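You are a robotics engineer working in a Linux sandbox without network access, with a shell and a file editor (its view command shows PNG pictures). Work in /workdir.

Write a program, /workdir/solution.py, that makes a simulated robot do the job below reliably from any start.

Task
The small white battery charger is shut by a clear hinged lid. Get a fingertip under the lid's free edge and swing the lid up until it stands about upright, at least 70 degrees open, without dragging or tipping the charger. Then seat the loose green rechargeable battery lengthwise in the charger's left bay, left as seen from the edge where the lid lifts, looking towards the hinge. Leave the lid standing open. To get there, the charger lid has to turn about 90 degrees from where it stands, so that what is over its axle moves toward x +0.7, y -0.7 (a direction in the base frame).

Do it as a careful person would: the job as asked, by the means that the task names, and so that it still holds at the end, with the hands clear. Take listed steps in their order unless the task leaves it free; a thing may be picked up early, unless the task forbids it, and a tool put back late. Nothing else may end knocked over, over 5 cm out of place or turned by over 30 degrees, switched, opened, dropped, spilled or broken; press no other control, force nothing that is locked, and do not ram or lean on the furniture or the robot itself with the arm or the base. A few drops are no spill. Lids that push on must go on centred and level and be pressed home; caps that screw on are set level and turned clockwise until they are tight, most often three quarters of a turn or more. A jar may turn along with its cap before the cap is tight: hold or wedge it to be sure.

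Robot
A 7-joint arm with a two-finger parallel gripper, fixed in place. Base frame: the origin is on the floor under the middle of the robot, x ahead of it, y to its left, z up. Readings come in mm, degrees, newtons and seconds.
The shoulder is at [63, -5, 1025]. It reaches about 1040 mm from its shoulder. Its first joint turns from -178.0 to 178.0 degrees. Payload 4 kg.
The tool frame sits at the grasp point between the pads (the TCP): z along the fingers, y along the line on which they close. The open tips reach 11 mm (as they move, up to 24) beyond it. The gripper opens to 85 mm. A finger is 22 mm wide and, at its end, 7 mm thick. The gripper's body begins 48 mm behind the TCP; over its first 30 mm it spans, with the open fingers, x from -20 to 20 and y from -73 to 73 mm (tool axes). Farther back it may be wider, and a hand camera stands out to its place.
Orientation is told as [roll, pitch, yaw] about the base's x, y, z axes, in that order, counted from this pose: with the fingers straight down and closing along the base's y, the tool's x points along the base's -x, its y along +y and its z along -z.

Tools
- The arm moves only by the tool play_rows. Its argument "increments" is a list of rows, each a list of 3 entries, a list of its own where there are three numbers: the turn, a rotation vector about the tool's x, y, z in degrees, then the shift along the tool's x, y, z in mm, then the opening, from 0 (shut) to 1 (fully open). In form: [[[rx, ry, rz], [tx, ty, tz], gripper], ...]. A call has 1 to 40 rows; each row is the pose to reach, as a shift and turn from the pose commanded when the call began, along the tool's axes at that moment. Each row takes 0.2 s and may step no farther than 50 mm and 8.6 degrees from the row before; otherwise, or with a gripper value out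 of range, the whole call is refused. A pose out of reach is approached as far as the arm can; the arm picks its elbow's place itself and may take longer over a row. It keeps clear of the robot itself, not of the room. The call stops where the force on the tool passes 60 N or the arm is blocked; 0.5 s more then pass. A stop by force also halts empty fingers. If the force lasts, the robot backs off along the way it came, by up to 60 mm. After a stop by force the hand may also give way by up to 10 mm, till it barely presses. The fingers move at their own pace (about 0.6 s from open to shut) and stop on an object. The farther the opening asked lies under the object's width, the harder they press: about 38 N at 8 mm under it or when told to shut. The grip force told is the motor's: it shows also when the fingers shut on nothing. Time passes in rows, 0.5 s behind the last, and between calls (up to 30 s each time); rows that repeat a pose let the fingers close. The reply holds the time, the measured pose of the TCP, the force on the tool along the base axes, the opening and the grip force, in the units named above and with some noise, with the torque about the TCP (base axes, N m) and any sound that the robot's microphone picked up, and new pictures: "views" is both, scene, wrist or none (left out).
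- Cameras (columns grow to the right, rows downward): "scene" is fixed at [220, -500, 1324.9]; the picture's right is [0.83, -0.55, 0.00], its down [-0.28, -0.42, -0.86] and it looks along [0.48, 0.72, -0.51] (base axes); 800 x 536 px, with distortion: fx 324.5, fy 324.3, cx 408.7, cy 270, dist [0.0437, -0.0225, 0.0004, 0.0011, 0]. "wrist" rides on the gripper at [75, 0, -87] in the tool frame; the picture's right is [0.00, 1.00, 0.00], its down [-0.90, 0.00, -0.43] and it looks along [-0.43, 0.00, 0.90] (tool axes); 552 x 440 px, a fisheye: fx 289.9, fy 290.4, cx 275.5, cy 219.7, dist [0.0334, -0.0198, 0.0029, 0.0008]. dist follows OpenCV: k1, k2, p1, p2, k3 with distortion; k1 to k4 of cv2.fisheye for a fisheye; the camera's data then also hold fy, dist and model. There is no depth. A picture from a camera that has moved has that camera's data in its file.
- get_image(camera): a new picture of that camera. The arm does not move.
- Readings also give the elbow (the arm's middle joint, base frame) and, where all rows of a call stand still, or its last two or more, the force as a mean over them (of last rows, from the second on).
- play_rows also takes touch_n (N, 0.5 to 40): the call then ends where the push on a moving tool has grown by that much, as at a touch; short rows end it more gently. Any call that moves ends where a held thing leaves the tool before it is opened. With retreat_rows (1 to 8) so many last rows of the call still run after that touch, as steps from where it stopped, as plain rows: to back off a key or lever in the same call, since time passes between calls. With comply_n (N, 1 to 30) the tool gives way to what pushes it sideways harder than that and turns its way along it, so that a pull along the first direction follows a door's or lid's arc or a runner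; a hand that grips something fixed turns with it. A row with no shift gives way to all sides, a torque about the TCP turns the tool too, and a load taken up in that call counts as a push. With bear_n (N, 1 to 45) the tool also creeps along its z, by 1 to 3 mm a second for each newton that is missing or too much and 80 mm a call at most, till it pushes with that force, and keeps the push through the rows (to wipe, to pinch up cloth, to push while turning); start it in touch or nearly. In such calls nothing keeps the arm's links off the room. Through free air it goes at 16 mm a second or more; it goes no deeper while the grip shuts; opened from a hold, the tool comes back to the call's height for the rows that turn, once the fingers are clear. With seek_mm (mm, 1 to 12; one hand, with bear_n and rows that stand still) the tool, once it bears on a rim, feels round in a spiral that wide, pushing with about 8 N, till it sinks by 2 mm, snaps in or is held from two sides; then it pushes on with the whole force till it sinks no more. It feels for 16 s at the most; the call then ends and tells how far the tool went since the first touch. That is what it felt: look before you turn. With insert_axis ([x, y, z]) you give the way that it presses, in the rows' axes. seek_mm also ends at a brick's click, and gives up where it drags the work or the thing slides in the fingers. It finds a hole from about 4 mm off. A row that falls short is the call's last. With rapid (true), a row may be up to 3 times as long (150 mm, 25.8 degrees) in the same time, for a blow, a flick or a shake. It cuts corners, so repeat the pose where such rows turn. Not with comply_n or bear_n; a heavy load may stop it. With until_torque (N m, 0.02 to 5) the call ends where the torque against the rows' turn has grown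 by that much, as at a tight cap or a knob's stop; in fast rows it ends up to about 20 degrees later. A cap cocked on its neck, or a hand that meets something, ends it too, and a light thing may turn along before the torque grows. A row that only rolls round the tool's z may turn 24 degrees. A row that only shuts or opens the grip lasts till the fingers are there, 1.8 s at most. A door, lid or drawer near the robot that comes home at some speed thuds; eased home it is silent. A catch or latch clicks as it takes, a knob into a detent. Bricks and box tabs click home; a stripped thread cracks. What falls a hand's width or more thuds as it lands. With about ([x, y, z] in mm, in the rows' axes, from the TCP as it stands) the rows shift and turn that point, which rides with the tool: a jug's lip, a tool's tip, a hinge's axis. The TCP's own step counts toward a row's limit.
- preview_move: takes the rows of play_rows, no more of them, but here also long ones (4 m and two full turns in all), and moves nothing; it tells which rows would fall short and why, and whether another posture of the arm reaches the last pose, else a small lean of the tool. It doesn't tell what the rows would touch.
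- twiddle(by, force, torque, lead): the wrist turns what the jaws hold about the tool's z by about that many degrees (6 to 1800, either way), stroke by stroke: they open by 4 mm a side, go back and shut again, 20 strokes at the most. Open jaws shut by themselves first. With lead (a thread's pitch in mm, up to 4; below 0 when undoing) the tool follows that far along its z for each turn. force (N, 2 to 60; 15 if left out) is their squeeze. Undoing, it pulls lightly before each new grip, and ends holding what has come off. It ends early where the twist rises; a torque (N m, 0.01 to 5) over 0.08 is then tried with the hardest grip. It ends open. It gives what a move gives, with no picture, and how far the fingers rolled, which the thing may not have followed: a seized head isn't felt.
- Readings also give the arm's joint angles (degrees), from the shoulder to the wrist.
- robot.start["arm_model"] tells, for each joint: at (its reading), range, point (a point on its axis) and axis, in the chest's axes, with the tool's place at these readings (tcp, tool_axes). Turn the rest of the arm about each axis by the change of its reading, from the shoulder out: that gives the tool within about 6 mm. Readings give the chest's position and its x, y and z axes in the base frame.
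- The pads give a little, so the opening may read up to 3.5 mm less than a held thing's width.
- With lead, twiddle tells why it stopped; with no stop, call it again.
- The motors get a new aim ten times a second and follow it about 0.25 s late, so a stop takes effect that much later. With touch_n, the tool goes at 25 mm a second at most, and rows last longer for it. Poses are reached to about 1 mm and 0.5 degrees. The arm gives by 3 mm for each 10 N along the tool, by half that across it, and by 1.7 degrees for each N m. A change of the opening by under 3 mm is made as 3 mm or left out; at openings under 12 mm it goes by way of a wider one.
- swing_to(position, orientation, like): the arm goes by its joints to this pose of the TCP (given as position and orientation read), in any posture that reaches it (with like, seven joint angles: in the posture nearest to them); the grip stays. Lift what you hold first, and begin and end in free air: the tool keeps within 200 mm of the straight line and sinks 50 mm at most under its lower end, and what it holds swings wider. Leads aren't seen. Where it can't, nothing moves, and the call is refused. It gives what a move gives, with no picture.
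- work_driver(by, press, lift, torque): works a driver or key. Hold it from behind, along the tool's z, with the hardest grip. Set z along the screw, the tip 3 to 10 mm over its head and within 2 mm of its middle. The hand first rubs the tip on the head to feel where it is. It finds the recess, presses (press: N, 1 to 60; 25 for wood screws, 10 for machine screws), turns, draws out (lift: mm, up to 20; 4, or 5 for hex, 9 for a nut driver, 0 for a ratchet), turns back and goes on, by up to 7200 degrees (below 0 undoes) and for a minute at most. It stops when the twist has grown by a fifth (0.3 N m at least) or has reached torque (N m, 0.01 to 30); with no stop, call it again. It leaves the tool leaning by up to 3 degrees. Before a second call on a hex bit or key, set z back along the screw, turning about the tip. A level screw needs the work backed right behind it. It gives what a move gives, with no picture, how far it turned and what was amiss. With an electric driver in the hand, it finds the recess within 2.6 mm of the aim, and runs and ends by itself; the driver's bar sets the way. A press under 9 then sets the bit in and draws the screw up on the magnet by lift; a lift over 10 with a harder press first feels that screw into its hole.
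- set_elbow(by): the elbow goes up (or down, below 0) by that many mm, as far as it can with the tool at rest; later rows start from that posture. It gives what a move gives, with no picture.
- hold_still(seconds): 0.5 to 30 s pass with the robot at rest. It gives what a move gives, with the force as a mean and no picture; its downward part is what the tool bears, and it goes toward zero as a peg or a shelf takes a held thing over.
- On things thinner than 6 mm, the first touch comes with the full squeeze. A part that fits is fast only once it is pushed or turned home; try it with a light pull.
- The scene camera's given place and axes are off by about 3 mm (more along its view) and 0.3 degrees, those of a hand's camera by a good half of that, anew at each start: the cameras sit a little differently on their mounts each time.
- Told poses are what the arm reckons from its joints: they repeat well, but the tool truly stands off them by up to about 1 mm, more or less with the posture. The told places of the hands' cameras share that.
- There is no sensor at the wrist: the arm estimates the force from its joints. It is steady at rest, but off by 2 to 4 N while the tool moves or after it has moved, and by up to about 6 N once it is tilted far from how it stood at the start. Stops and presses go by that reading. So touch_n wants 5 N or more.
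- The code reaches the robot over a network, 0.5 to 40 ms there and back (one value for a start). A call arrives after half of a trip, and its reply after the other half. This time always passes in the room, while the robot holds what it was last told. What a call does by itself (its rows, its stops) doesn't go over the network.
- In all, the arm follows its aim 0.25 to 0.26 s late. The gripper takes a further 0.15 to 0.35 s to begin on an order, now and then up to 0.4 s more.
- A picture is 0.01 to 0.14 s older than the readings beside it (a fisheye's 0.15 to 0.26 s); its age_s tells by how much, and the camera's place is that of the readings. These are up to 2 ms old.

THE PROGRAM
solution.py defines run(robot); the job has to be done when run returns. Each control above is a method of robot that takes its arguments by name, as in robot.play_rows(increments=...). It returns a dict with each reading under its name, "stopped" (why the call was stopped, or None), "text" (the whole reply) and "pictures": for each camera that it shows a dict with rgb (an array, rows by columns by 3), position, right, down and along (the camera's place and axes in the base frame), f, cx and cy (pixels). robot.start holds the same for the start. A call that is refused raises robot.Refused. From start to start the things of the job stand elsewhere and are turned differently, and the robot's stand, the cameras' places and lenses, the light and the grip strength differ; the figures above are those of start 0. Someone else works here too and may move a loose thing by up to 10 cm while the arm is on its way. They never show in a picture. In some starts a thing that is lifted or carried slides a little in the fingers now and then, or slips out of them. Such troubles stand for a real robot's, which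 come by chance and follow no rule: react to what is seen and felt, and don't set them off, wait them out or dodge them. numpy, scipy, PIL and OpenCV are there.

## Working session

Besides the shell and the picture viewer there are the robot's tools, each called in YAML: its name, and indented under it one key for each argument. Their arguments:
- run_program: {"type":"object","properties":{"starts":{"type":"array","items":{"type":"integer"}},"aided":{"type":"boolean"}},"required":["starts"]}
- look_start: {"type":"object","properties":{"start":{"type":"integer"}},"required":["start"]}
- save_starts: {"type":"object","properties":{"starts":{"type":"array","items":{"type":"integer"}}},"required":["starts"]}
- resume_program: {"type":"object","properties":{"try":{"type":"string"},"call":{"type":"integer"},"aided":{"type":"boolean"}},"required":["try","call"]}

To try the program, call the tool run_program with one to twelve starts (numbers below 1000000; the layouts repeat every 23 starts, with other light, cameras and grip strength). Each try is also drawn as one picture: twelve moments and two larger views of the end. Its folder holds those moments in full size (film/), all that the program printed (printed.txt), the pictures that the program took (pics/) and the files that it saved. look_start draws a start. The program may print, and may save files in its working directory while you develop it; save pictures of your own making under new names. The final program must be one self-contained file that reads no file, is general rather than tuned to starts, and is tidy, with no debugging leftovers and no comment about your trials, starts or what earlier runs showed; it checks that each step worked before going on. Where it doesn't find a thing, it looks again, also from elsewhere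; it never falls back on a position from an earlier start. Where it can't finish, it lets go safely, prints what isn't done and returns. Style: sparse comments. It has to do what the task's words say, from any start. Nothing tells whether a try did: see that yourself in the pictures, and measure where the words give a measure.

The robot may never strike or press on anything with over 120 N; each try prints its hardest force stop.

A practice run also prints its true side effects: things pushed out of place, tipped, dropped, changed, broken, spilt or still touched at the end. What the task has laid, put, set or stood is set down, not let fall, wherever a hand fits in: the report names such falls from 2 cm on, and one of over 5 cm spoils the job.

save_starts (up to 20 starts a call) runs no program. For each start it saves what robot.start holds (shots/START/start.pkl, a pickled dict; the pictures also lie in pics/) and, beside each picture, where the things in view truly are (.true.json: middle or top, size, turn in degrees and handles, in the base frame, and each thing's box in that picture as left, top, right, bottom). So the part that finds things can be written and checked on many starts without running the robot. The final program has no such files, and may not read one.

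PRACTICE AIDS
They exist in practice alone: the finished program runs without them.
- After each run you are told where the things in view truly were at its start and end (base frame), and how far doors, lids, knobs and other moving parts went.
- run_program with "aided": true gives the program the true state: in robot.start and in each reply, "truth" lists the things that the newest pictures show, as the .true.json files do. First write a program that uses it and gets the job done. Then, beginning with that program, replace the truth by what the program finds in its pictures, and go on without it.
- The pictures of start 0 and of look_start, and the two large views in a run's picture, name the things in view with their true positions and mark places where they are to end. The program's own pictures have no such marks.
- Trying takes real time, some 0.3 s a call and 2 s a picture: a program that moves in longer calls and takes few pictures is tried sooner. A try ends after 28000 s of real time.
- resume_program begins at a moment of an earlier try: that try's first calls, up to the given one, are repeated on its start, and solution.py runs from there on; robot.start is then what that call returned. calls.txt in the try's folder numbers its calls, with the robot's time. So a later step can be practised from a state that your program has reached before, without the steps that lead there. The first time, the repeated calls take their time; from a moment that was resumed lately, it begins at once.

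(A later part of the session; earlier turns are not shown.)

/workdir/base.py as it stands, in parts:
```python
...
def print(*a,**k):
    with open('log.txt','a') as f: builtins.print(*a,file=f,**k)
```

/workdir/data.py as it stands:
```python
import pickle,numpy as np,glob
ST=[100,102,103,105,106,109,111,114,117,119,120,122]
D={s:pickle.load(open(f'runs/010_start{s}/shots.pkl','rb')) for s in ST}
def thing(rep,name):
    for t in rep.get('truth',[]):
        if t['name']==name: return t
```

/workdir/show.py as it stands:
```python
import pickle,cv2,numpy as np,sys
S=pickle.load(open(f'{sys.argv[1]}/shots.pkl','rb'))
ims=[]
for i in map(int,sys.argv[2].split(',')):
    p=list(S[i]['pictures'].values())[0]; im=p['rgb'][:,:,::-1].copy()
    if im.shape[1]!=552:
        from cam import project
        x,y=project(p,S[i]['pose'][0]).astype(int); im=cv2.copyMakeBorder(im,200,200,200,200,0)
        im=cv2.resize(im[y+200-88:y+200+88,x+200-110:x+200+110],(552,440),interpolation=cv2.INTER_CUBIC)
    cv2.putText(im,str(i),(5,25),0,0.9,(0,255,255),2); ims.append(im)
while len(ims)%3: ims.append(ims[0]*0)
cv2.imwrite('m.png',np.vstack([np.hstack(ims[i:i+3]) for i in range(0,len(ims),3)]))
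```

```bash
cd /workdir; python - <<'E'
import json,glob,numpy as np
np.set_printoptions(suppress=True,linewidth=200,precision=0)
u=np.array([1,-1,0])/2**.5; v=np.array([1,1,0])/2**.5
for s in range(23):
    f=glob.glob(f'shots/{s}/pics/*scene*.true.json')[0]; T=json.load(open(f)); T=T if isinstance(T,list) else T.get('things',T)
    d={t['name']:t for t in T}
    c=np.array(d['charger lid']['pivot'])-41*u; b=d['rechargeable battery']; r=np.array(b['centre'])-c
    print(s,c[:2],np.array(b['centre'][:2]),'uv',round(r@u),round(r@v),'yaw rel',(b['yaw']+45+180)%360-180)
print([(t['name'],t.get('centre'),t.get('size')) for t in T])
for s in(100,106):
    from data import *
    print([ (thing(sh,'rechargeable battery') or {}).get('centre') for sh in D[s]][4:8])
E
cat runs/010_start106/calls.txt | cut -c1-150 | head -40
```

```text
0 [ 682. -124.] [701.  65.] uv -120 147 yaw rel 75.0
1 [718. -88.] [588.  96.] uv -222 38 yaw rel 16.0
2 [718. -88.] [737.  45.] uv -81 107 yaw rel 88.0
3 [ 612. -124.] [602.  38.] uv -122 107 yaw rel -173.0
4 [ 647. -159.] [518.   5.] uv -207 25 yaw rel -4.0
5 [ 682. -124.] [701.   4.] uv -77 104 yaw rel -60.0
6 [ 682. -124.] [564.  59.] uv -213 46 yaw rel 73.0
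7 [ 682. -124.] [583.  57.] uv -198 58 yaw rel 109.0
8 [ 647. -159.] [512.  50.] uv -243 52 yaw rel -66.0
9 [718. -88.] [699.  21.] uv -91 64 yaw rel -81.0
10 [718. -88.] [681.  94.] uv -155 103 yaw rel 82.0
11 [682. -53.] [694. 141.] uv -129 146 yaw rel -75.0
12 [ 682. -124.] [577. 103.] uv -235 86 yaw rel 12.0
13 [647. -88.] [558. 159.] uv -238 112 yaw rel -59.0
14 [682. -53.] [612. 230.] uv -250 151 yaw rel -66.0
15 [ 682. -124.] [689. 126.] uv -172 182 yaw rel 125.0
16 [682. -53.] [616. 114.] uv -165 71 yaw rel -73.0
17 [647. -88.] [536. 154.] uv -250 93 yaw rel -116.0
18 [ 647. -159.] [532.  29.] uv -214 52 yaw rel 80.0
19 [718. -88.] [761.  51.] uv -68 129 yaw rel -129.0
20 [718. -88.] [578. 195.] uv -299 101 yaw rel 135.0
21 [ 682. -124.] [651. -18.] uv -97 53 yaw rel -159.0
22 [ 612. -124.] [457. 110.] uv -275 56 yaw rel -106.0
[('charger lid', [615.0, -127.0, 772.0], None), ('rechargeable battery', [457.0, 110.0, 747.0], [50.0, 14.0, 14.0]), ('first charger bay', None, [19.0, 55.0]), ('battery charger', [612.0, -124.0, 754.0], [88.0, 94.0, 29.0]), ('long socket rail switch', [535.0, -238.0, 784.0], None), ('charger cord', [623.0, -245.0, 793.0], None), ('charger plug', [588.0, -291.0, 791.0], [36.0, 35.0, 52.0]), ('soldering iron', [771.0, -190.0, 776.0], [159.0, 16.0, 16.0]), ('alkaline battery', [743.0, 29.0, 751.0], [50.0, 14.0, 14.0]), ('iron cord', [784.0, -112.0, 748.0], None), ('alkaline battery', [766.0, 44.0, 751.0], [50.0, 14.0, 14.0]), ('fan plug', [653.0, -356.0, 791.0], [36.0, 35.0, 52.0]), ('iron rest', [772.0, -192.0, 761.0], [64.0, 137.0, 43.0]), ('fan rotor', [761.0, -310.0, 820.0], None), ('fan cord', [703.0, -357.0, 811.0], None), ('fan switch', [727.0, -283.0, 755.0], None)]
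[[512.0, 49.0, 747.0], [512.0, 49.0, 747.0], [511.0, -10.0, 747.0], [511.0, -10.0, 747.0]]
[[612.0, 230.0, 747.0], [612.0, 230.0, 747.0], [633.0, 134.0, 747.0], [633.0, 134.0, 747.0]]
1 2.7 s swing_to
2 3.8 s hold_still
3 3.8 s get_image
4 6.0 s play_rows
5 6.0 s get_image
6 9.6 s play_rows
7 9.6 s get_image
8 11.8 s play_rows
9 11.8 s get_image
10 13.7 s play_rows
11 13.8 s get_image
12 15.1 s play_rows
13 17.3 s play_rows
14 19.4 s play_rows
15 19.5 s get_image
16 24.8 s play_rows
17 26.4 s play_rows
18 26.4 s get_image
19 29.9 s play_rows
20 30.0 s get_image
21 33.5 s play_rows
22 33.6 s get_image
23 37.1 s play_rows
24 37.2 s get_image
25 38.9 s play_rows
```

```bash
cd /workdir; cp solution.py collect.py; cat > core.py <<'E'
"""Swing the charger's lid open and seat the green battery in its left bay (mm, degrees, N)."""
import itertools

import cv2
import numpy as np
from scipy.ndimage import map_coordinates
from scipy.optimize import least_squares, minimize
from scipy.spatial.transform import Rotation

UP = np.array([0.0, 0.0, 1.0])
FINGERS_DOWN = np.diag([-1.0, 1.0, -1.0])
HINGEWARD = -45.0  # heading in which the task says that the lid swings

# The charger's frame: origin on the bench under its middle, x towards the hinge, y to the left.
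TAB = np.array([-29.4, 0.0, 32.7])
TAB_SIZE = np.array([10.4, 31.5, 5.0])
HINGE = np.array([41.0, 0.0, 31.0])
BAY = np.array([5.0, 18.0, 21.0])  # middle of a seated battery
DECK = 20.5
CLEAR = 125.0  # a TCP at this height keeps the open fingers over the upright lid

SLEEVE = 48.8  # length of the battery's green part
RADIUS = 7.0

# The tool's frame.
HOOK = np.array([0.0, -42.6, 11.0])  # inner edge of one open fingertip
SHUT_TIP = 24.3
BITE = 4.5  # how far the fingertips reach past the battery's axis
PICK_OPENING = 0.4

LOOKOUTS = [(620, 0), (500, 170), (640, -170), (700, 170), (420, -80), (380, 330), (480, -330)]
LOOKOUT_HEIGHT = 1000.0


class Failure(Exception):
    pass


def unit(a):
    return a / np.linalg.norm(a, axis=-1, keepdims=True)


def wrap(angle):
    return (angle + 180) % 360 - 180


def turn(axes, angles):
    return Rotation.from_euler(axes, angles, degrees=True).as_matrix()


def downward(yaw):
    return turn("z", yaw) @ FINGERS_DOWN


def grid(*ranges):
    return np.stack(np.meshgrid(*ranges, indexing="ij"), -1)


class Frame:
    def __init__(self, origin, yaw, pitch=0.0):
        self.origin, self.yaw, self.pitch = np.array(origin, float), yaw, pitch
        self.axes = turn("ZY", [yaw, pitch])

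    def at(self, points):
        return self.origin + np.asarray(points, float) @ self.axes.T

    def local(self, points):
        return (points - self.origin) @ self.axes


class View:
    """A picture of the wrist camera, taken from the point eye."""

    def __init__(self, picture, axes, eye):
        self.axes, self.eye = axes, eye
        self.matrix = np.array([[picture["f"], 0, picture["cx"]], [0, picture["fy"], picture["cy"]], [0, 0, 1]])
        self.dist = np.array(picture["dist"], float)
        self.picture = picture
        self.rgb = picture["rgb"].astype(np.float32)
        self.grey = self.rgb.mean(2)
        self.blobs = [Blob(self, outline) for outline in self.green_outlines()]

    def pixels(self, points):
        seen = ((points - self.eye) @ self.axes.T).reshape(-1, 1, 3)
        uv = cv2.fisheye.projectPoints(seen, np.zeros(3), np.zeros(3), self.matrix, self.dist)[0]
        return uv.reshape(points.shape[:-1] + (2,))

    def rays(self, uv):
        xy = cv2.fisheye.undistortPoints(uv.reshape(-1, 1, 2), self.matrix, self.dist)[:, 0]
        return unit(xy @ self.axes[:2] + self.axes[2])

    def sample(self, points):
        uv = self.pixels(points)
        return map_coordinates(self.grey, [uv[..., 1], uv[..., 0]], order=1, mode="nearest")

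    def green_outlines(self):
        rgb = cv2.GaussianBlur(self.rgb, (0, 0), 0.6)
        lit = rgb[self.grey >= np.median(self.grey)][::7] + 1
        r, g, b = np.moveaxis(rgb / np.median(lit / lit.mean(1, keepdims=True), axis=0), 2, 0)
        green = (g - np.maximum(r, b)) / (g + 25)
        mask = cv2.morphologyEx((green > 0.17).astype(np.uint8), cv2.MORPH_CLOSE, np.ones((5, 5)))
        count, labels, stats, _ = cv2.connectedComponentsWithStats(mask)
        for label in range(1, count):
            x, y, w, h, area = stats[label]
            if area < 40:
                continue
            x, y = max(x - 3, 0), max(y - 3, 0)
            box = np.s_[y:y + h + 6, x:x + w + 6]
            own = labels[box] == label
            level = np.percentile(green[box][own], 70)
            if level > 0.19:
                patch = green[box] * cv2.dilate(own.astype(np.uint8), np.ones((3, 3)))
                fine = cv2.resize(patch, None, fx=4, fy=4, interpolation=cv2.INTER_CUBIC)
                hull = cv2.convexHull(cv2.findNonZero((fine > 0.45 * level).astype(np.uint8)))
                yield (hull[:, 0] - 1.5) / 4 + [x, y]


class Blob:
    """A green patch, kept as the extent of its outline in a fan of directions."""

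    def __init__(self, view, outline):
        self.eye, self.rays = view.eye, view.rays(outline)
        self.ray = view.rays((outline.min(0) + outline.max(0)) / 2)[0]
        side = unit(np.cross(view.axes[1], self.ray))
        angles = np.linspace(0, 2 * np.pi, 48, endpoint=False)
        fan = np.outer(side, np.cos(angles)) + np.outer(np.cross(self.ray, side), np.sin(angles))
        self.fan = fan * view.matrix[0, 0]
        self.extent = self.reach(self.rays)

    def reach(self, rays):
        return (rays / (rays @ self.ray)[:, None] @ self.fan).max(0)

    def misfit(self, points):
        return self.extent - self.reach(points - self.eye)

    def distance(self, point):
        return np.linalg.norm(np.cross(point - self.eye, self.ray))

    def footprint(self, height):
        """Length and heading of the patch on a level plane."""
        flat = self.rays[:, :2] * (height - self.eye[2]) / self.rays[:, 2:]
        _, (a, b), heading = cv2.minAreaRect(flat.astype(np.float32))
        return max(a, b), heading + 90 * (b > a)


def tab_shape(frame, eye=None):
    corners = grid(*[[-1, 1]] * 3).reshape(-1, 1, 3)
    return frame.at((corners * (TAB_SIZE / 2 - 0.7 * (1 - np.eye(3)))).reshape(-1, 3))


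def battery_shape(frame, eye):
    """The part of the sleeve's two rims that faces the eye."""
    _, y, z = frame.local(eye)
    angles = np.arctan2(z, y) + np.linspace(-1, 1, 15) * np.arccos(RADIUS / max(np.hypot(y, z), RADIUS))
    rim = RADIUS * np.column_stack([0 * angles, np.cos(angles), np.sin(angles)])
    return frame.at(np.vstack([rim + [SLEEVE / 2, 0, 0], rim - [SLEEVE / 2, 0, 0]]))


def fit(blobs, shape, guess, height_play=1e3, pitch_play=0.01):
    """The pose in which the shape matches the blobs, and the mean error in pixels."""
    play = np.array([1e3, 1e3, height_play, 1e3, pitch_play])

    def pose(q):
        return Frame(guess.origin + q[:3], guess.yaw + q[3], guess.pitch + q[4])

    def errors(q):
        frame = pose(q)
        return np.concatenate([q / play] + [blob.misfit(shape(frame, blob.eye)) for blob in blobs])

    result = least_squares(errors, np.zeros(5), loss="soft_l1", f_scale=0.5, max_nfev=60)
    return pose(result.x), np.abs(result.fun[5:]).mean()


def refit(views, shape, guess, within, **play):
    """Fit the shape to the blobs that lie near the guess; None if they do not match it."""
    blobs = [min(view.blobs, key=lambda blob: blob.distance(guess.origin), default=None) for view in views]
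    if any(blob is None or blob.distance(guess.origin) > within for blob in blobs):
        return None
    frame, error = fit(blobs, shape, guess, **play)
    return frame if error < 1.5 else None


def stereo(views, shape, length, across=0.0, pitch=0.0, **play):
    """Find a shape of that length anywhere in two views; across is its yaw against its long side."""
    best, least = None, 2.0
    for a, b in itertools.product(views[0].blobs, views[1].blobs):
        depth = np.linalg.lstsq(np.column_stack([a.ray, -b.ray]), b.eye - a.eye, rcond=None)[0][0]
        point = a.eye + depth * a.ray
        if not 60 < depth < 600 or b.distance(point) > 5 or a.ray[2] > -0.3:
            continue
        size, heading = a.footprint(point[2])
        if not 0.7 * length < size < 1.4 * length:
            continue
        yaw = HINGEWARD + wrap(2 * (heading + across - HINGEWARD)) / 2
        frame, error = fit([a, b], shape, Frame(point, yaw, pitch), **play)
        error *= max(1, depth / 200)
        if error < least:
            best, least = frame, error
    return best


def on_lid(point, angle):
    return HINGE + turn("y", angle) @ point


def charger_of(tab):
    level = Frame(tab.origin, tab.yaw)
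    return Frame(level.at(-on_lid(TAB - HINGE, tab.pitch)), tab.yaw)


def tab_of(charger, angle=0.0):
    return Frame(charger.at(on_lid(TAB - HINGE, angle)), charger.yaw, angle)


def lid_angle(view, charger):
    """The lid's opening, told by where its tab is seen; None if the tab is not on its arc."""
    angles = np.arange(-2, 112, 0.5)
    shapes = [tab_shape(tab_of(charger, angle)) for angle in angles]
    errors = np.array([[np.abs(blob.misfit(shape)).mean() for shape in shapes] for blob in view.blobs])
    if errors.size == 0 or errors.min() > 5:
        return None
    return angles[errors.min(0).argmin()]


LABEL = grid(np.arange(-45, -35.9, 0.5), np.arange(-39, 39.1, 0.5), [DECK])[:, :, 0]


def lettering(view, points):
    """Fine dark detail on a grid of points, free of shading."""
    image = np.log(view.sample(points) + 20).astype(np.float32)
    return cv2.GaussianBlur(image, (0, 0), 0.8) - cv2.GaussianBlur(image, (0, 0), 4)


def label_strength(view, charger):
    return np.median(np.abs(np.diff(lettering(view, charger.at(LABEL)), axis=1)).max(0))


def register(view, charger, label):
    """Match the label on the charger's deck; gives the charger's pose, or None."""
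    wide = grid(np.arange(-60, -20.9, 0.5), np.arange(-54, 54.1, 0.5), [DECK])[:, :, 0]
    found = []
    for twist in np.arange(-12, 12.1, 2):
        image = lettering(view, Frame(charger.origin, charger.yaw + twist).at(wide))
        _, score, _, (column, row) = cv2.minMaxLoc(cv2.matchTemplate(image, label, cv2.TM_CCOEFF_NORMED))
        found.append((score, *(wide[row, column] - LABEL[0, 0])[:2], twist))

    def pose(q):
        return Frame(Frame(charger.origin, charger.yaw + q[2]).at([q[0], q[1], 0]), charger.yaw + q[2])

    def mismatch(q):
        return -np.corrcoef(lettering(view, pose(q).at(LABEL)).ravel(), label.ravel())[0, 1]

    start = np.array(max(found)[1:])
    simplex = start + np.vstack([np.zeros(3), 0.5 * np.eye(3)])
    result = minimize(mismatch, start, method="Nelder-Mead", options={"initial_simplex": simplex, "xatol": 0.02})
    return pose(result.x) if -result.fun > 0.55 else None


def nub_contrast(view, battery):
    """Contrast on the end face nearer the camera: the minus end is plain, the plus end is not."""
    end = np.sign(battery.local(view.eye)[0]) * (SLEEVE / 2 + 0.5)
    face = grid([end], np.linspace(-4, 4, 17), np.linspace(-3, 2, 11))
    grey = view.sample(battery.at(face))
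    return grey.std() / (grey.mean() + 20)


class Hand:
    def __init__(self, robot):
        self.robot, self.grip = robot, 1.0
        self.read(robot.start)
        picture = robot.start["pictures"]["wrist"]
        self.mount = self.camera_axes(picture) @ (picture["position"] - self.position)

    @staticmethod
    def camera_axes(picture):
        return np.array([picture["right"], picture["down"], picture["along"]], float)

    def read(self, reply):
        self.reply, self.width = reply, reply["width"]
        self.position = np.array(reply["position"], float)
        self.rotation = turn("xyz", reply["orientation"]) @ FINGERS_DOWN
        self.yaw = np.degrees(np.arctan2(-self.rotation[0, 1], self.rotation[1, 1]))

    def follow(self, poses, step=40.0, **options):
        """Pass through (position, rotation) pairs; False if stopped or left short of the last."""
        rows, here, facing = [], self.position, self.rotation
        for there, rotation in poses:
            spin = Rotation.from_matrix(facing.T @ rotation)
            count = int(max(np.linalg.norm(there - here) / step, np.degrees(spin.magnitude()) / 7.5)) + 1
            for share in np.arange(1, count + 1) / count:
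                rows.append((here + share * (there - here), facing @ (spin ** share).as_matrix()))
            here, facing = there, rotation
        rows += rows[-1:] * 3
        for first in range(0, len(rows), 40):
            increments = [[Rotation.from_matrix(self.rotation.T @ rotation).as_rotvec(degrees=True).tolist(),
                           ((there - self.position) @ self.rotation).tolist(), self.grip]
                          for there, rotation in rows[first:first + 40]]
            if max(np.linalg.norm(increments[0][0]) / 8.5, np.linalg.norm(increments[0][1]) / 49) > 1:
                return False
            self.read(self.robot.play_rows(increments=increments, views="none", **options))
            if self.reply["stopped"]:
                return False
        askew = np.degrees(Rotation.from_matrix(self.rotation.T @ facing).magnitude())
        return np.linalg.norm(self.position - here) < 4 and askew < 3

    def move(self, position, rotation=None, **options):
        return self.follow([(position, self.rotation if rotation is None else rotation)], **options)

    def rise(self, height):
        if self.position[2] < height:
            self.move(np.append(self.position[:2], height))

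    def travel(self, position, yaw):
        """Go there with the fingers down, turning the way that keeps the last joint in its range."""
        def bearing(point):
            return np.degrees(np.arctan2(point[1], point[0] - 60))

        joint = self.reply["joint angles"][6]
        joint += wrap(180 + self.yaw - bearing(self.position) - joint)
        swing = wrap(180 + yaw - bearing(position)) - joint + bearing(position) - bearing(self.position)
        shares = np.linspace(0, 1, int(abs(swing) / 60) + 2)[1:]
        return self.follow([(self.position + share * (position - self.position), downward(self.yaw + share * swing))
                            for share in shares])

    def wait(self, rows, views="none"):
        self.read(self.robot.play_rows(increments=[[[0, 0, 0], [0, 0, 0], self.grip]] * rows, views=views))

    def set_grip(self, opening):
        if opening != self.grip:
            self.grip = opening
            self.wait(6)

    def holding(self):
        return self.grip == 0 and 9 < self.width < 18

    def look(self):
        self.wait(2, "wrist")
        picture = self.reply["pictures"]["wrist"]
        axes = self.camera_axes(picture)
        return View(picture, axes, self.position + self.mount @ axes)

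    def look_twice(self, position, yaw, apart):
        views = []
        for side in (-0.5, 0.5):
            self.travel(position + downward(yaw)[:, 1] * side * apart, yaw)
            views.append(self.look())
        return views

    def calibrate(self, views):
        """Correct the camera's place by the edges of the wide open finger pads in the views."""
        edges = []
        for side in (-1, 1):
            edges += [((x, side * 42.7, 11), (0, 0, 1)) for x in np.linspace(-7, 7, 8)]
            for z in np.linspace(-20, 6, 10):
                edges += [((-11, side * 42.7, z), (-1, 0, 0)), ((11, side * 44.1, z), (1, 0, 0))]
        points, outward = np.moveaxis(np.array(edges, float), 1, 0)
        axes = views[-1].axes @ self.rotation
        view = View(views[-1].picture, axes, self.mount @ axes)
        uv = view.pixels(points)
        normals = unit(view.pixels(points + np.cross(outward, [0, 1, 0])) - uv)[:, ::-1] * [1, -1]
        normals *= np.sign(((view.pixels(points + outward) - uv) * normals).sum(1, keepdims=True))
        effect = np.column_stack([((view.pixels(points - axis) - uv) * normals).sum(1) for axis in axes])

        steps = np.arange(-200, 201) / 10
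        lines = uv[:, None] + steps[:, None] * normals[:, None]
        grey = cv2.GaussianBlur(np.mean([each.grey for each in views], 0), (0, 0), 0.8)
        slopes = np.gradient(map_coordinates(grey, [lines[..., 1], lines[..., 0]]), axis=1).clip(0)
        shifts = grid(*[np.linspace(-5, 5, 21)] * 3).reshape(-1, 3)
        columns = np.rint(200 + 10 * shifts @ effect.T).astype(int).clip(0, 400)
        shift = shifts[np.sqrt(slopes)[np.arange(len(points)), columns].sum(1).argmax()]
        seen = steps[(slopes * (np.abs(steps - (effect @ shift)[:, None]) < 2)).argmax(1)]
        self.mount = self.mount + least_squares(lambda q: effect @ q - seen, shift, loss="soft_l1", f_scale=0.3).x
E
cat > t5.py <<'E'
from core import *
from data import *
np.set_printoptions(suppress=True,linewidth=200,precision=2)
u=np.array([1,-1,0])/2**.5
def mk(sh,mount):
    pic=sh['pictures']['wrist']; ax=Hand.camera_axes(pic); return View(pic,ax,sh['pose'][0]+mount@ax)
def hand_for(shots):
    h=Hand.__new__(Hand); h.rotation=shots[-1]['pose'][1]; ax=Hand.camera_axes(shots[-1]['pictures']['wrist'])
    h.mount=ax@h.rotation@np.array([75,0,-86.4]); m0=h.mount
    h.calibrate([mk(s,h.mount) for s in shots]); return h,h.mount-m0
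if __name__=='__main__':
  for s in ST:
    S=D[s]; h,o=hand_for(S[:3]); V=[mk(sh,h.mount) for sh in S]
    c=np.array(thing(S[1],'charger lid')['pivot'])-41*u; c[2]=740; T=Frame(c,-45)
    tab=stereo([V[0],V[5]],tab_shape,31.5,90); bat=stereo([V[0],V[5]],battery_shape,SLEEVE,pitch_play=3)
    t1=refit(V[1:3],tab_shape,tab,10); t2=refit(V[3:5],tab_shape,tab,10); ch=charger_of(t1)
    lab=lettering(V[1],ch.at(LABEL)); r=[register(V[i],Frame(ch.origin+[3,2,0],ch.yaw+3),lab) for i in(0,2,3)]
    print(s,o,T.local(charger_of(tab).origin),T.local(ch.origin),round(ch.yaw,1),T.local(charger_of(t2).origin),'bat',bat.origin-thing(S[5],'rechargeable battery')['centre'],
      'lab',np.array([label_strength(V[i],charger_of(Frame(t1.origin,t1.yaw+k))) for i in(1,2) for k in(0,180)])*100,[x and np.r_[ch.local(x.origin)[:2],x.yaw-ch.yaw] for x in r],lid_angle(V[1],ch))
E
time python t5.py
```

```text
100 [ 1.15  1.08 -0.03] [ 0.77 -0.61 -1.97] [ 0.25 -0.08 -0.57] -44.8 [0.53 0.07 0.17] bat [-0.37  1.39 -4.79] lab [3.81 1.21 4.13 1.73] [array([-1.04, -0.15, -0.02]), array([-0.93, -0.98,  0.1 ]), array([-0.38, -2.24, -1.68])] 0.0
102 [-1.53  0.83 -0.33] [ 1.53 -1.5  -5.3 ] [-0.28 -0.32 -0.8 ] -44.2 [-0.39 -0.14  0.  ] bat [-0.86 -0.11 -4.1 ] lab [3.02 1.24 3.4  1.31] [array([-0.13, -1.23, -0.57]), array([-1.43, -0.56, -0.03]), array([-0.17, -0.77, -0.09])] 0.5
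103 [ 1.64  1.16 -1.76] [ 0.51  1.34 -0.84] [ 0.52  1.16 -0.79] -44.4 [0.21 1.74 0.17] bat [1.18 1.55 1.29] lab [4.31 1.12 5.02 1.74] [array([-0.82,  0.46, -0.39]), array([-0.94, -0.77,  0.31]), array([-0.4 , -0.93, -0.46])] 0.0
105 [1.37 1.17 0.64] [ 2.08 -1.55 -4.8 ] [ 0.32 -0.29 -0.81] -44.3 [ 0.72 -0.45 -0.28] bat [-0.75  1.82 -3.82] lab [4.67 1.57 5.4  1.68] [array([-0.68, -0.06,  0.21]), array([-0.89, -0.72, -0.02]), array([-0.3 , -2.39, -1.7 ])] 0.5
106 [ 1.28 -1.94  0.9 ] [ 0.93  0.24 -2.07] [ 0.58  0.29 -0.4 ] -44.6 [0.46 0.49 0.11] bat [0.6  0.71 0.75] lab [4.29 1.65 4.85 1.77] [array([-0.55, -0.11, -0.72]), array([-0.86, -0.99, -0.16]), array([-0.77, -2.27, -2.19])] 0.0
109 [0.06 1.84 0.26] [ 1.28 -0.54 -6.32] [-0.08  1.21 -0.04] -44.3 [-0.34  1.31  0.2 ] bat [-0.81  3.49 -5.41] lab [3.32 1.42 3.82 1.34] [array([-1.57, -0.48, -0.27]), array([-1.11, -0.29,  0.12]), array([-0.82, -0.73, -0.59])] 0.5
111 [ 0.45  0.78 -2.87] [ 0.91  0.28 -3.46] [-0.59  0.59  0.04] -43.8 [-0.43  0.23 -0.49] bat [ 0.58  1.46 -1.57] lab [4.07 0.96 4.84 1.57] [array([ 0.18, -0.25, -0.77]), array([-1.24, -0.73, -0.17]), array([-0.74, -1.25, -0.78])] 0.5Traceback (most recent call last):
  File "/workdir/t5.py", line 18, in <module>
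    print(s,o,T.local(charger_of(tab).origin),T.local(ch.origin),round(ch.yaw,1),T.local(charger_of(t2).origin),'bat',bat.origin-thing(S[5],'rechargeable battery')['centre'],
                                                                                                                      ^^^^^^^^^^
AttributeError: 'NoneType' object has no attribute 'origin'

real	0m3.461s
user	0m4.030s
sys	0m0.379s
```

```bash
cd /workdir; cat > t6.py <<'E'
from t5 import *
import core
for s in ST:
    S=D[s]; h,o=hand_for(S[:3]); V=[mk(sh,h.mount) for sh in S]
    c=np.array(thing(S[1],'charger lid')['pivot'])-41*u; c[2]=740; T=Frame(c,-45)
    t1,e1=fit([min(v.blobs,key=lambda b:b.distance(T.at(TAB))) for v in V[1:3]],tab_shape,tab_of(T))
    t0,e0=fit([min(v.blobs,key=lambda b:b.distance(T.at(TAB))) for v in (V[0],V[5])],tab_shape,tab_of(T))
    t2,e2=fit([min(v.blobs,key=lambda b:b.distance(T.at(TAB))) for v in V[3:5]],tab_shape,tab_of(T))
    out=[]
    for dz in(0,1,2):
        ch=charger_of(t1); ch=Frame(ch.origin+[0,0,dz],ch.yaw)
        lab=lettering(V[1],ch.at(LABEL)); x=register(V[2],ch,lab); out.append(ch.local(x.origin)[:2])
    B=thing(S[7],'rechargeable battery'); g=Frame(B['centre'],B['yaw']); bs=[min(v.blobs,key=lambda b:b.distance(g.origin)) for v in V[6:10] if v.blobs]
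    b,e=fit(bs,battery_shape,g,pitch_play=5)
    one=[fit([x],battery_shape,g,pitch_play=5) for x in bs]
    print(s,np.array([e0,e1,e2]),T.local(charger_of(t1).origin),T.local(charger_of(t2).origin),out,'| bat',g.local(b.origin),round(b.yaw-g.yaw,1),round(b.pitch,1),round(e,2))
    print('     ',[(np.r_[g.local(f.origin),f.pitch,e]) for f,e in one],'nub',[(round(float(nub_contrast(v,b)),3),int(b.local(v.eye)[0])) for v in V[6:10] if abs(b.local(v.eye)[0])>40])
E
time python t6.py | sed 's/array//g'
```

```text
100 [0.35 0.34 0.24] [ 0.25 -0.08 -0.57] [0.53 0.07 0.17] [([-0.93, -0.98]), ([-0.43, -0.54]), ([ 0.06, -0.14])] | bat [ 0.69 -0.02  0.56] 0.0 6.4 2.09
      [([-0.66,  0.27, -4.15,  0.05,  0.32]), ([ 2.74, -2.56, -5.85, -0.9 ,  0.29]), ([ 18.8 ,   2.25, -19.12,  -3.56,   0.21]), ([ 17.25,  19.33, -32.63,  -8.31,   1.16])] nub [(0.041, -71), (0.041, -145), (0.203, -73)]
102 [0.32 0.51 0.34] [-0.28 -0.32 -0.8 ] [-0.39 -0.14  0.  ] [([-1.42, -0.56]), ([-0.99, -0.08]), ([-0.52,  0.34])] | bat [-0.43  0.24 -0.89] 0.2 -0.2 1.22
      [([ 3.54, -0.25, -7.44, -0.67,  0.17]), ([-0.24,  2.44, -4.17,  0.28,  0.31]), ([-4.13,  0.73, -6.79, -0.15,  0.15]), ([-0.76, -2.17, -4.89,  0.17,  0.35])] nub [(0.027, -73), (0.099, 75)]
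103 [0.41 0.37 0.28] [ 0.52  1.16 -0.79] [0.21 1.74 0.17] [([-0.93, -0.78]), ([-0.46, -0.36]), ([0.01, 0.03])] | bat [-0.79 -0.   -0.8 ] -0.2 0.3 1.04
      [([-4.52,  0.06, -6.31,  0.18,  0.14]), ([-0.53, -1.82, -3.53, -0.72,  0.28]), ([ 3.02,  0.14, -7.2 , -0.63,  0.13]), ([-1.06,  1.83, -3.77,  0.66,  0.28])] nub [(0.157, 75), (0.028, -75)]
105 [0.34 0.34 0.36] [ 0.32 -0.29 -0.81] [ 0.72 -0.45 -0.28] [([-0.9 , -0.73]), ([-0.41, -0.33]), ([0.07, 0.12])] | bat [-0.35  0.15 -0.88] 0.3 0.8 1.07
      [([-4.7 ,  0.54, -7.36,  1.43,  0.21]), ([-0.45, -1.63, -3.65,  0.02,  0.32]), ([ 3.57, -0.01, -7.24, -0.8 ,  0.12]), ([-0.22,  1.89, -4.  ,  1.1 ,  0.35])] nub [(0.145, 71), (0.023, -75)]
106 [0.22 0.34 0.3 ] [ 0.58  0.29 -0.4 ] [0.46 0.49 0.11] [([-0.86, -1.  ]), ([-0.36, -0.5 ]), ([ 0.08, -0.01])] | bat [ 0.61 -0.76  2.85] -2.5 -6.6 22.7
      [([ 8.15, -6.9 , -5.82,  0.69,  0.29]), ([-0.9 ,  2.68, -4.08,  0.49,  0.42]), ([-340.64,  298.16,  -75.4 ,  -13.05,    0.39]), ([-14.21,   2.91, -12.23,  -0.8 ,   0.64])] nub [(0.08, 68), (0.217, 128), (0.096, 168)]
109 [0.25 0.5  0.34] [-0.08  1.21 -0.04] [-0.34  1.31  0.2 ] [([-1.11, -0.3 ]), ([-0.65,  0.13]), ([-0.19,  0.54])] | bat [-1.16 -1.37 -0.6 ] 0.0 0.3 1.21
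      [([-5.72, -1.24, -7.88,  1.3 ,  0.17]), ([-1.54, -3.69, -4.07,  0.55,  0.38]), ([ 2.23, -1.68, -6.07,  0.59,  0.17]), ([-0.92,  0.77, -3.9 , -0.4 ,  0.38])] nub [(0.087, 73), (0.015, -72)]
111 [0.27 0.37 0.36] [-0.59  0.59  0.04] [-0.43  0.23 -0.49] [([-1.24, -0.73]), ([-0.72, -0.31]), ([-0.24,  0.15])] | bat [-0.56 -0.82  0.1 ] -0.3 0.5 1.35
      [([-5.76, -0.31, -8.27,  2.42,  0.22]), ([-1.07, -3.49, -4.23,  0.51,  0.42]), ([ 4.24, -1.45, -7.88, -1.05,  0.17]), ([-0.18,  1.49, -3.81, -0.16,  0.4 ])] nub [(0.081, 74), (0.021, -76)]
114 [0.2  0.43 0.32] [-0.52  0.62 -0.4 ] [-0.48  0.31 -0.76] [([-1.06, -1.12]), ([-0.58, -0.66]), ([-0.1 , -0.24])] | bat [-0.9   0.35 -0.86] -0.8 -0.0 1.14
      [([-4.85,  0.35, -6.99,  1.01,  0.2 ]), ([-1.  , -1.78, -3.99, -0.1 ,  0.34]), ([ 3.49,  0.22, -8.07, -1.29,  0.11]), ([-0.8 ,  2.64, -4.14,  0.01,  0.31])] nub [(0.157, 75), (0.028, -72)]
117 [0.26 0.28 0.39] [-1.23 -0.59 -0.36] [-1.09 -0.2   0.13] [([-0.61, -0.95]), ([-0.13, -0.51]), ([ 0.34, -0.08])] | bat [-0.63  1.56 -0.64] -0.1 0.1 0.98
      [([ 2.52,  1.77, -5.58, -0.08,  0.12]), ([-0.7 ,  3.44, -3.38,  0.84,  0.29]), ([-3.93,  1.41, -5.8 ,  0.32,  0.12]), ([-0.62, -0.43, -3.54, -0.07,  0.28])] nub [(0.031, -74), (0.154, 74)]
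119 [0.34 0.35 0.47] [-0.04 -1.48 -1.24] [ 0.23 -1.22 -0.62] [([-0.77, -0.86]), ([-0.33, -0.42]), ([0.13, 0.03])] | bat [ 0.27 -0.61 -1.18] 0.1 0.5 1.25
      [([ 0.7 ,  1.48, -4.66,  0.67,  0.4 ]), ([-3.84, -0.51, -7.41,  0.85,  0.11]), ([-0.08, -3.23, -5.03, -0.13,  0.46]), ([ 4.42, -0.89, -8.39, -0.9 ,  0.14])] nub [(0.086, 72), (0.03, -75)]
120 [0.3  0.33 0.31] [-0.26  0.29  0.39] [-0.59  0.51  0.55] [([-1.02, -0.75]), ([-0.5 , -0.31]), ([-0.02,  0.13])] | bat [-0.92  0.16 -0.16] -0.2 0.3 1.25
      [([-5.89,  0.18, -7.87,  1.91,  0.17]), ([-1.02, -2.25, -3.68,  0.21,  0.35]), ([ 3.45,  0.14, -7.05, -1.18,  0.15]), ([-1.04,  2.7 , -3.91,  0.83,  0.32])] nub [(0.135, 75), (0.03, -74)]
122 [0.38 0.25 0.29] [ 0.03  0.32 -0.52] [-0.34  1.11  0.66] [([-0.52, -0.83]), ([-0.04, -0.38]), ([0.36, 0.12])] | bat [-0.11 -0.12 -0.76] -0.3 -0.2 1.01
      [([ 3.41, -0.16, -6.16, -0.45,  0.16]), ([-0.3 ,  1.59, -3.29,  0.91,  0.32]), ([-3.74, -0.19, -6.65,  0.43,  0.13]), ([ 0.02, -2.26, -4.12, -0.49,  0.33])] nub [(0.022, -73), (0.127, 76)]
real	0m4.569s
user	0m5.722s
sys	0m0.327s
```

```bash
cd /workdir; cat > t7.py <<'E'
from t5 import *
import core
A=[]
for s in ST:
    if s in(100,106): continue
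    S=D[s]; h,o=hand_for(S[:3]); V=[mk(sh,h.mount) for sh in S[6:10]]
    B=thing(S[7],'rechargeable battery'); g=Frame(B['centre'],B['yaw']); bs=[min(v.blobs,key=lambda b:b.distance(g.origin)) for v in V]
    def f(q):
        core.SLEEVE,core.RADIUS=q[4:6]; F=Frame(g.at(q[:3]),g.yaw+q[3])
        return np.concatenate([b.misfit(battery_shape(F,b.eye)) for b in bs])
    r=least_squares(f,[0,0,0,0,48,7],loss='soft_l1',f_scale=.5); print(s,r.x,np.abs(r.fun).mean().round(2)); A.append(r.x)
    out=[]
    for b in bs:
        def f1(q):
            core.SLEEVE,core.RADIUS=q[2:4]; F=Frame(g.at([q[0],q[1],0]),g.yaw+q[4])
            return b.misfit(battery_shape(F,b.eye))
        out.append(least_squares(f1,[0,0,48,7,0],loss='soft_l1',f_scale=.5).x[:4])
    print('     ',*out)
print(np.mean(A,0))
E
python t7.py
```

```text
102 [-0.48  0.3   0.24  0.39 47.17  6.6 ] 0.56
      [-0.19 -0.31 46.7   6.65] [-0.2   0.34 47.95  6.52] [-0.69  0.75 46.8   6.6 ] [-0.78  0.31 47.79  6.45]
103 [-0.85 -0.    0.42  0.   47.27  6.62] 0.44
      [-1.3  -0.02 47.02  6.64] [-0.46 -0.04 48.1   6.59] [-0.56  0.16 46.84  6.64] [-1.07 -0.06 48.04  6.57]
105 [-0.42  0.15  0.27  0.51 47.52  6.58] 0.49
      [-1.05  0.48 47.1   6.6 ] [-0.39  0.19 48.1   6.55] [-0.04  0.05 46.87  6.62] [-0.29 -0.1  48.08  6.48]
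109 [-1.21 -1.37  0.8  -0.25 47.16  6.52] 0.47
      [-1.77 -1.14 46.94  6.56] [-1.49 -1.62 48.14  6.44] [-0.76 -1.6  46.83  6.65] [-0.87 -1.14 48.21  6.44]
111 [-0.62 -0.87  1.39 -0.06 47.06  6.49] 0.67
      [-1.62 -0.35 47.24  6.54] [-1.03 -1.3  48.21  6.39] [ 0.28 -1.39 46.89  6.56] [-0.17 -0.45 48.32  6.42]
114 [-0.87  0.32  0.47 -0.81 47.32  6.55] 0.35
      [-1.28  0.29 47.03  6.63] [-0.94  0.28 48.03  6.5 ] [-0.52  0.25 46.73  6.6 ] [-0.81  0.48 47.96  6.52]
117 [-0.65  1.52  0.48 -0.17 47.45  6.64] 0.29
      [-0.34  1.62 46.97  6.77] [-0.66  1.67 48.11  6.6 ] [-0.96  1.42 47.14  6.69] [-0.66  1.35 48.08  6.59]
119 [ 0.15 -0.69  0.13  0.15 47.11  6.53] 0.5
      [ 0.71 -0.81 47.97  6.42] [-0.14 -0.39 46.79  6.63] [-0.11 -0.67 48.04  6.29] [ 0.21 -0.93 46.6   6.55]
120 [-0.97  0.15  1.32 -0.13 47.2   6.49] 0.34
      [-1.82  0.17 47.18  6.53] [-0.99 -0.34 48.15  6.52] [-0.1   0.1  47.12  6.59] [-1.03  0.69 47.99  6.56]
122 [-0.09 -0.14  0.41 -0.14 47.45  6.6 ] 0.36
      [ 0.33 -0.22 47.07  6.69] [-0.27 -0.08 48.23  6.57] [-0.39 -0.1  47.03  6.62] [-0.02 -0.16 48.03  6.5 ]
[-0.6  -0.06  0.59 -0.05 47.27  6.56]
```

```bash
cd /workdir; python - <<'E'
s=open('core.py').read()
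s=s.replace("DECK = 20.5\n","DECK = 22.2\n")
s=s.replace('''SLEEVE = 48.8  # length of the battery's green part
RADIUS = 7.0
''','''RADIUS = 7.0
SLEEVE, SLEEVE_RADIUS = 47.2, 6.6  # the part of the battery that shows green
''')
s=s.replace('''np.arccos(RADIUS / max(np.hypot(y, z), RADIUS))
    rim = RADIUS *''','''np.arccos(RADIUS / max(np.hypot(y, z), RADIUS))
    rim = SLEEVE_RADIUS *''')
s=s.replace("(SLEEVE / 2 + 0.5)","(SLEEVE / 2 + 1)")
open('core.py','w').write(s)
E
cat > t8.py <<'E'
from t5 import *
S8=pickle.load(open('runs/008_start21/shots.pkl','rb')); S=pickle.load(open('runs/009_start21/shots.pkl','rb'))
W=[s for s in S8 if 'wrist' in s['pictures']]
h,o=hand_for(W); print(o)
c=np.array(thing(S8[0],'charger lid')['pivot'])-41*u; c[2]=740; T=Frame(c,-45)
for i,sh in enumerate(S8):
    if 'wrist' in sh['pictures']: print(i,thing(sh,'charger lid')['now'],lid_angle(mk(sh,h.mount),T))
for i,sh in enumerate(S):
    B=thing(sh,'rechargeable battery')
    if 'wrist' not in sh['pictures'] or not B: continue
    v=mk(sh,h.mount); g=Frame(B['centre'],B['yaw']); b=min(v.blobs,key=lambda b:b.distance(g.origin))
    f,e=fit([b],battery_shape,g,pitch_play=5)
    print(i,T.local(sh['pose'][0]),sh['pose'][2],T.local(g.origin),B['tilt'],'fit',g.local(f.origin),round(f.pitch,1),round(e,2),lid_angle(v,T))
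E
python t8.py; python show.py runs/009_start21 1,2,4,6,8,10,12,14,15
```

```text
[ 0.68 -1.21 -2.69]
0 -0.0 0.0
1 -0.0 -0.5
2 -0.0 0.0
3 12.2 12.5
4 12.2 12.0
5 95.7 96.0
7 95.7 96.0
8 95.7 96.5
9 95.7 97.5
10 95.7 None
11 95.7 None
12 95.7 None
13 95.7 99.0
0 [-96.96  52.96  76.8 ] 38.5 [-96.89  53.03   7.  ] 0 fit [ 1.22 -0.03 -0.43] -0.7 0.12 None
1 [-96.67  53.53  46.6 ] 38.5 [-96.89  53.03   7.  ] 0 fit [ 1.3  -0.25 -0.65] -0.3 0.2 None
2 [-96.89  52.61  28.9 ] 38.5 [-96.89  53.03   7.  ] 0 fit [ 1.61 -0.   -0.8 ] -0.3 0.18 None
3 [-96.82  52.68  29.  ] 14.0 [-96.89  53.03   7.  ] 0 fit [-0.72 -0.04  2.35] 2.1 0.31 None
4 [-97.03  52.61  61.9 ] 14.0 [-96.89  53.03  40.  ] 0 fit [0.11 0.05 0.98] 0.4 0.36 None
5 [-60.68  18.38  61.5 ] 14.0 [-60.82  18.38  40.  ] 0 fit [0.24 0.01 0.41] 0.6 0.3 None
6 [ 5.57 18.17 61.9 ] 14.0 [ 5.64 18.38 40.  ] 0 fit [-2.06 -0.07  3.92] 2.6 0.59 None
7 [ 5.5  18.38 54.2 ] 14.0 [ 5.64 18.38 32.  ] 0 fit [-2.09  0.16  3.93] 3.1 0.48 None
8 [ 5.43 17.61 50.9 ] 14.0 [ 6.35 17.68 29.  ] 0 fit [-3.36  0.06  4.53] 3.0 0.81 None
9 [ 5.5  17.82 46.8 ] 14.0 [ 5.64 18.38 25.  ] 0 fit [-3.34 -0.36  5.62] 1.8 0.97 None
10 [ 5.36 17.82 45.1 ] 14.0 [ 5.64 18.38 23.  ] 0 fit [-3.12 -0.2   5.68] 1.4 1.0 None
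11 [ 5.79 18.53 44.2 ] 14.0 [ 5.64 18.38 22.  ] 0 fit [-2.64 -0.03  5.96] 1.3 0.76 None
12 [ 5.93 18.53 43.7 ] 26.0 [ 6.35 21.92 22.  ] 0 fit [-2.36  0.4   4.35] 0.7 0.33 None
13 [ 4.16 18.31 69.6 ] 26.0 [ 6.35 21.92 22.  ] 0 fit [-1.91  0.13  3.71] -1.1 0.27 None
14 [-4.61 18.46 54.7 ] 0.0 [ 6.35 21.92 22.  ] 1 fit [ -9.46   1.39 -13.98] 45.0 1.46 None
15 [-4.82 18.1  52.  ] 0.0 [ 6.35 21.92 21.  ] 1 fit [-10.44   1.63 -13.65] 46.8 1.38 None
16 [-0.01 17.82 79.6 ] 85.2 [ 6.35 21.92 21.  ] 1 fit [-0.34  0.33  1.72] -2.9 0.26 None
```

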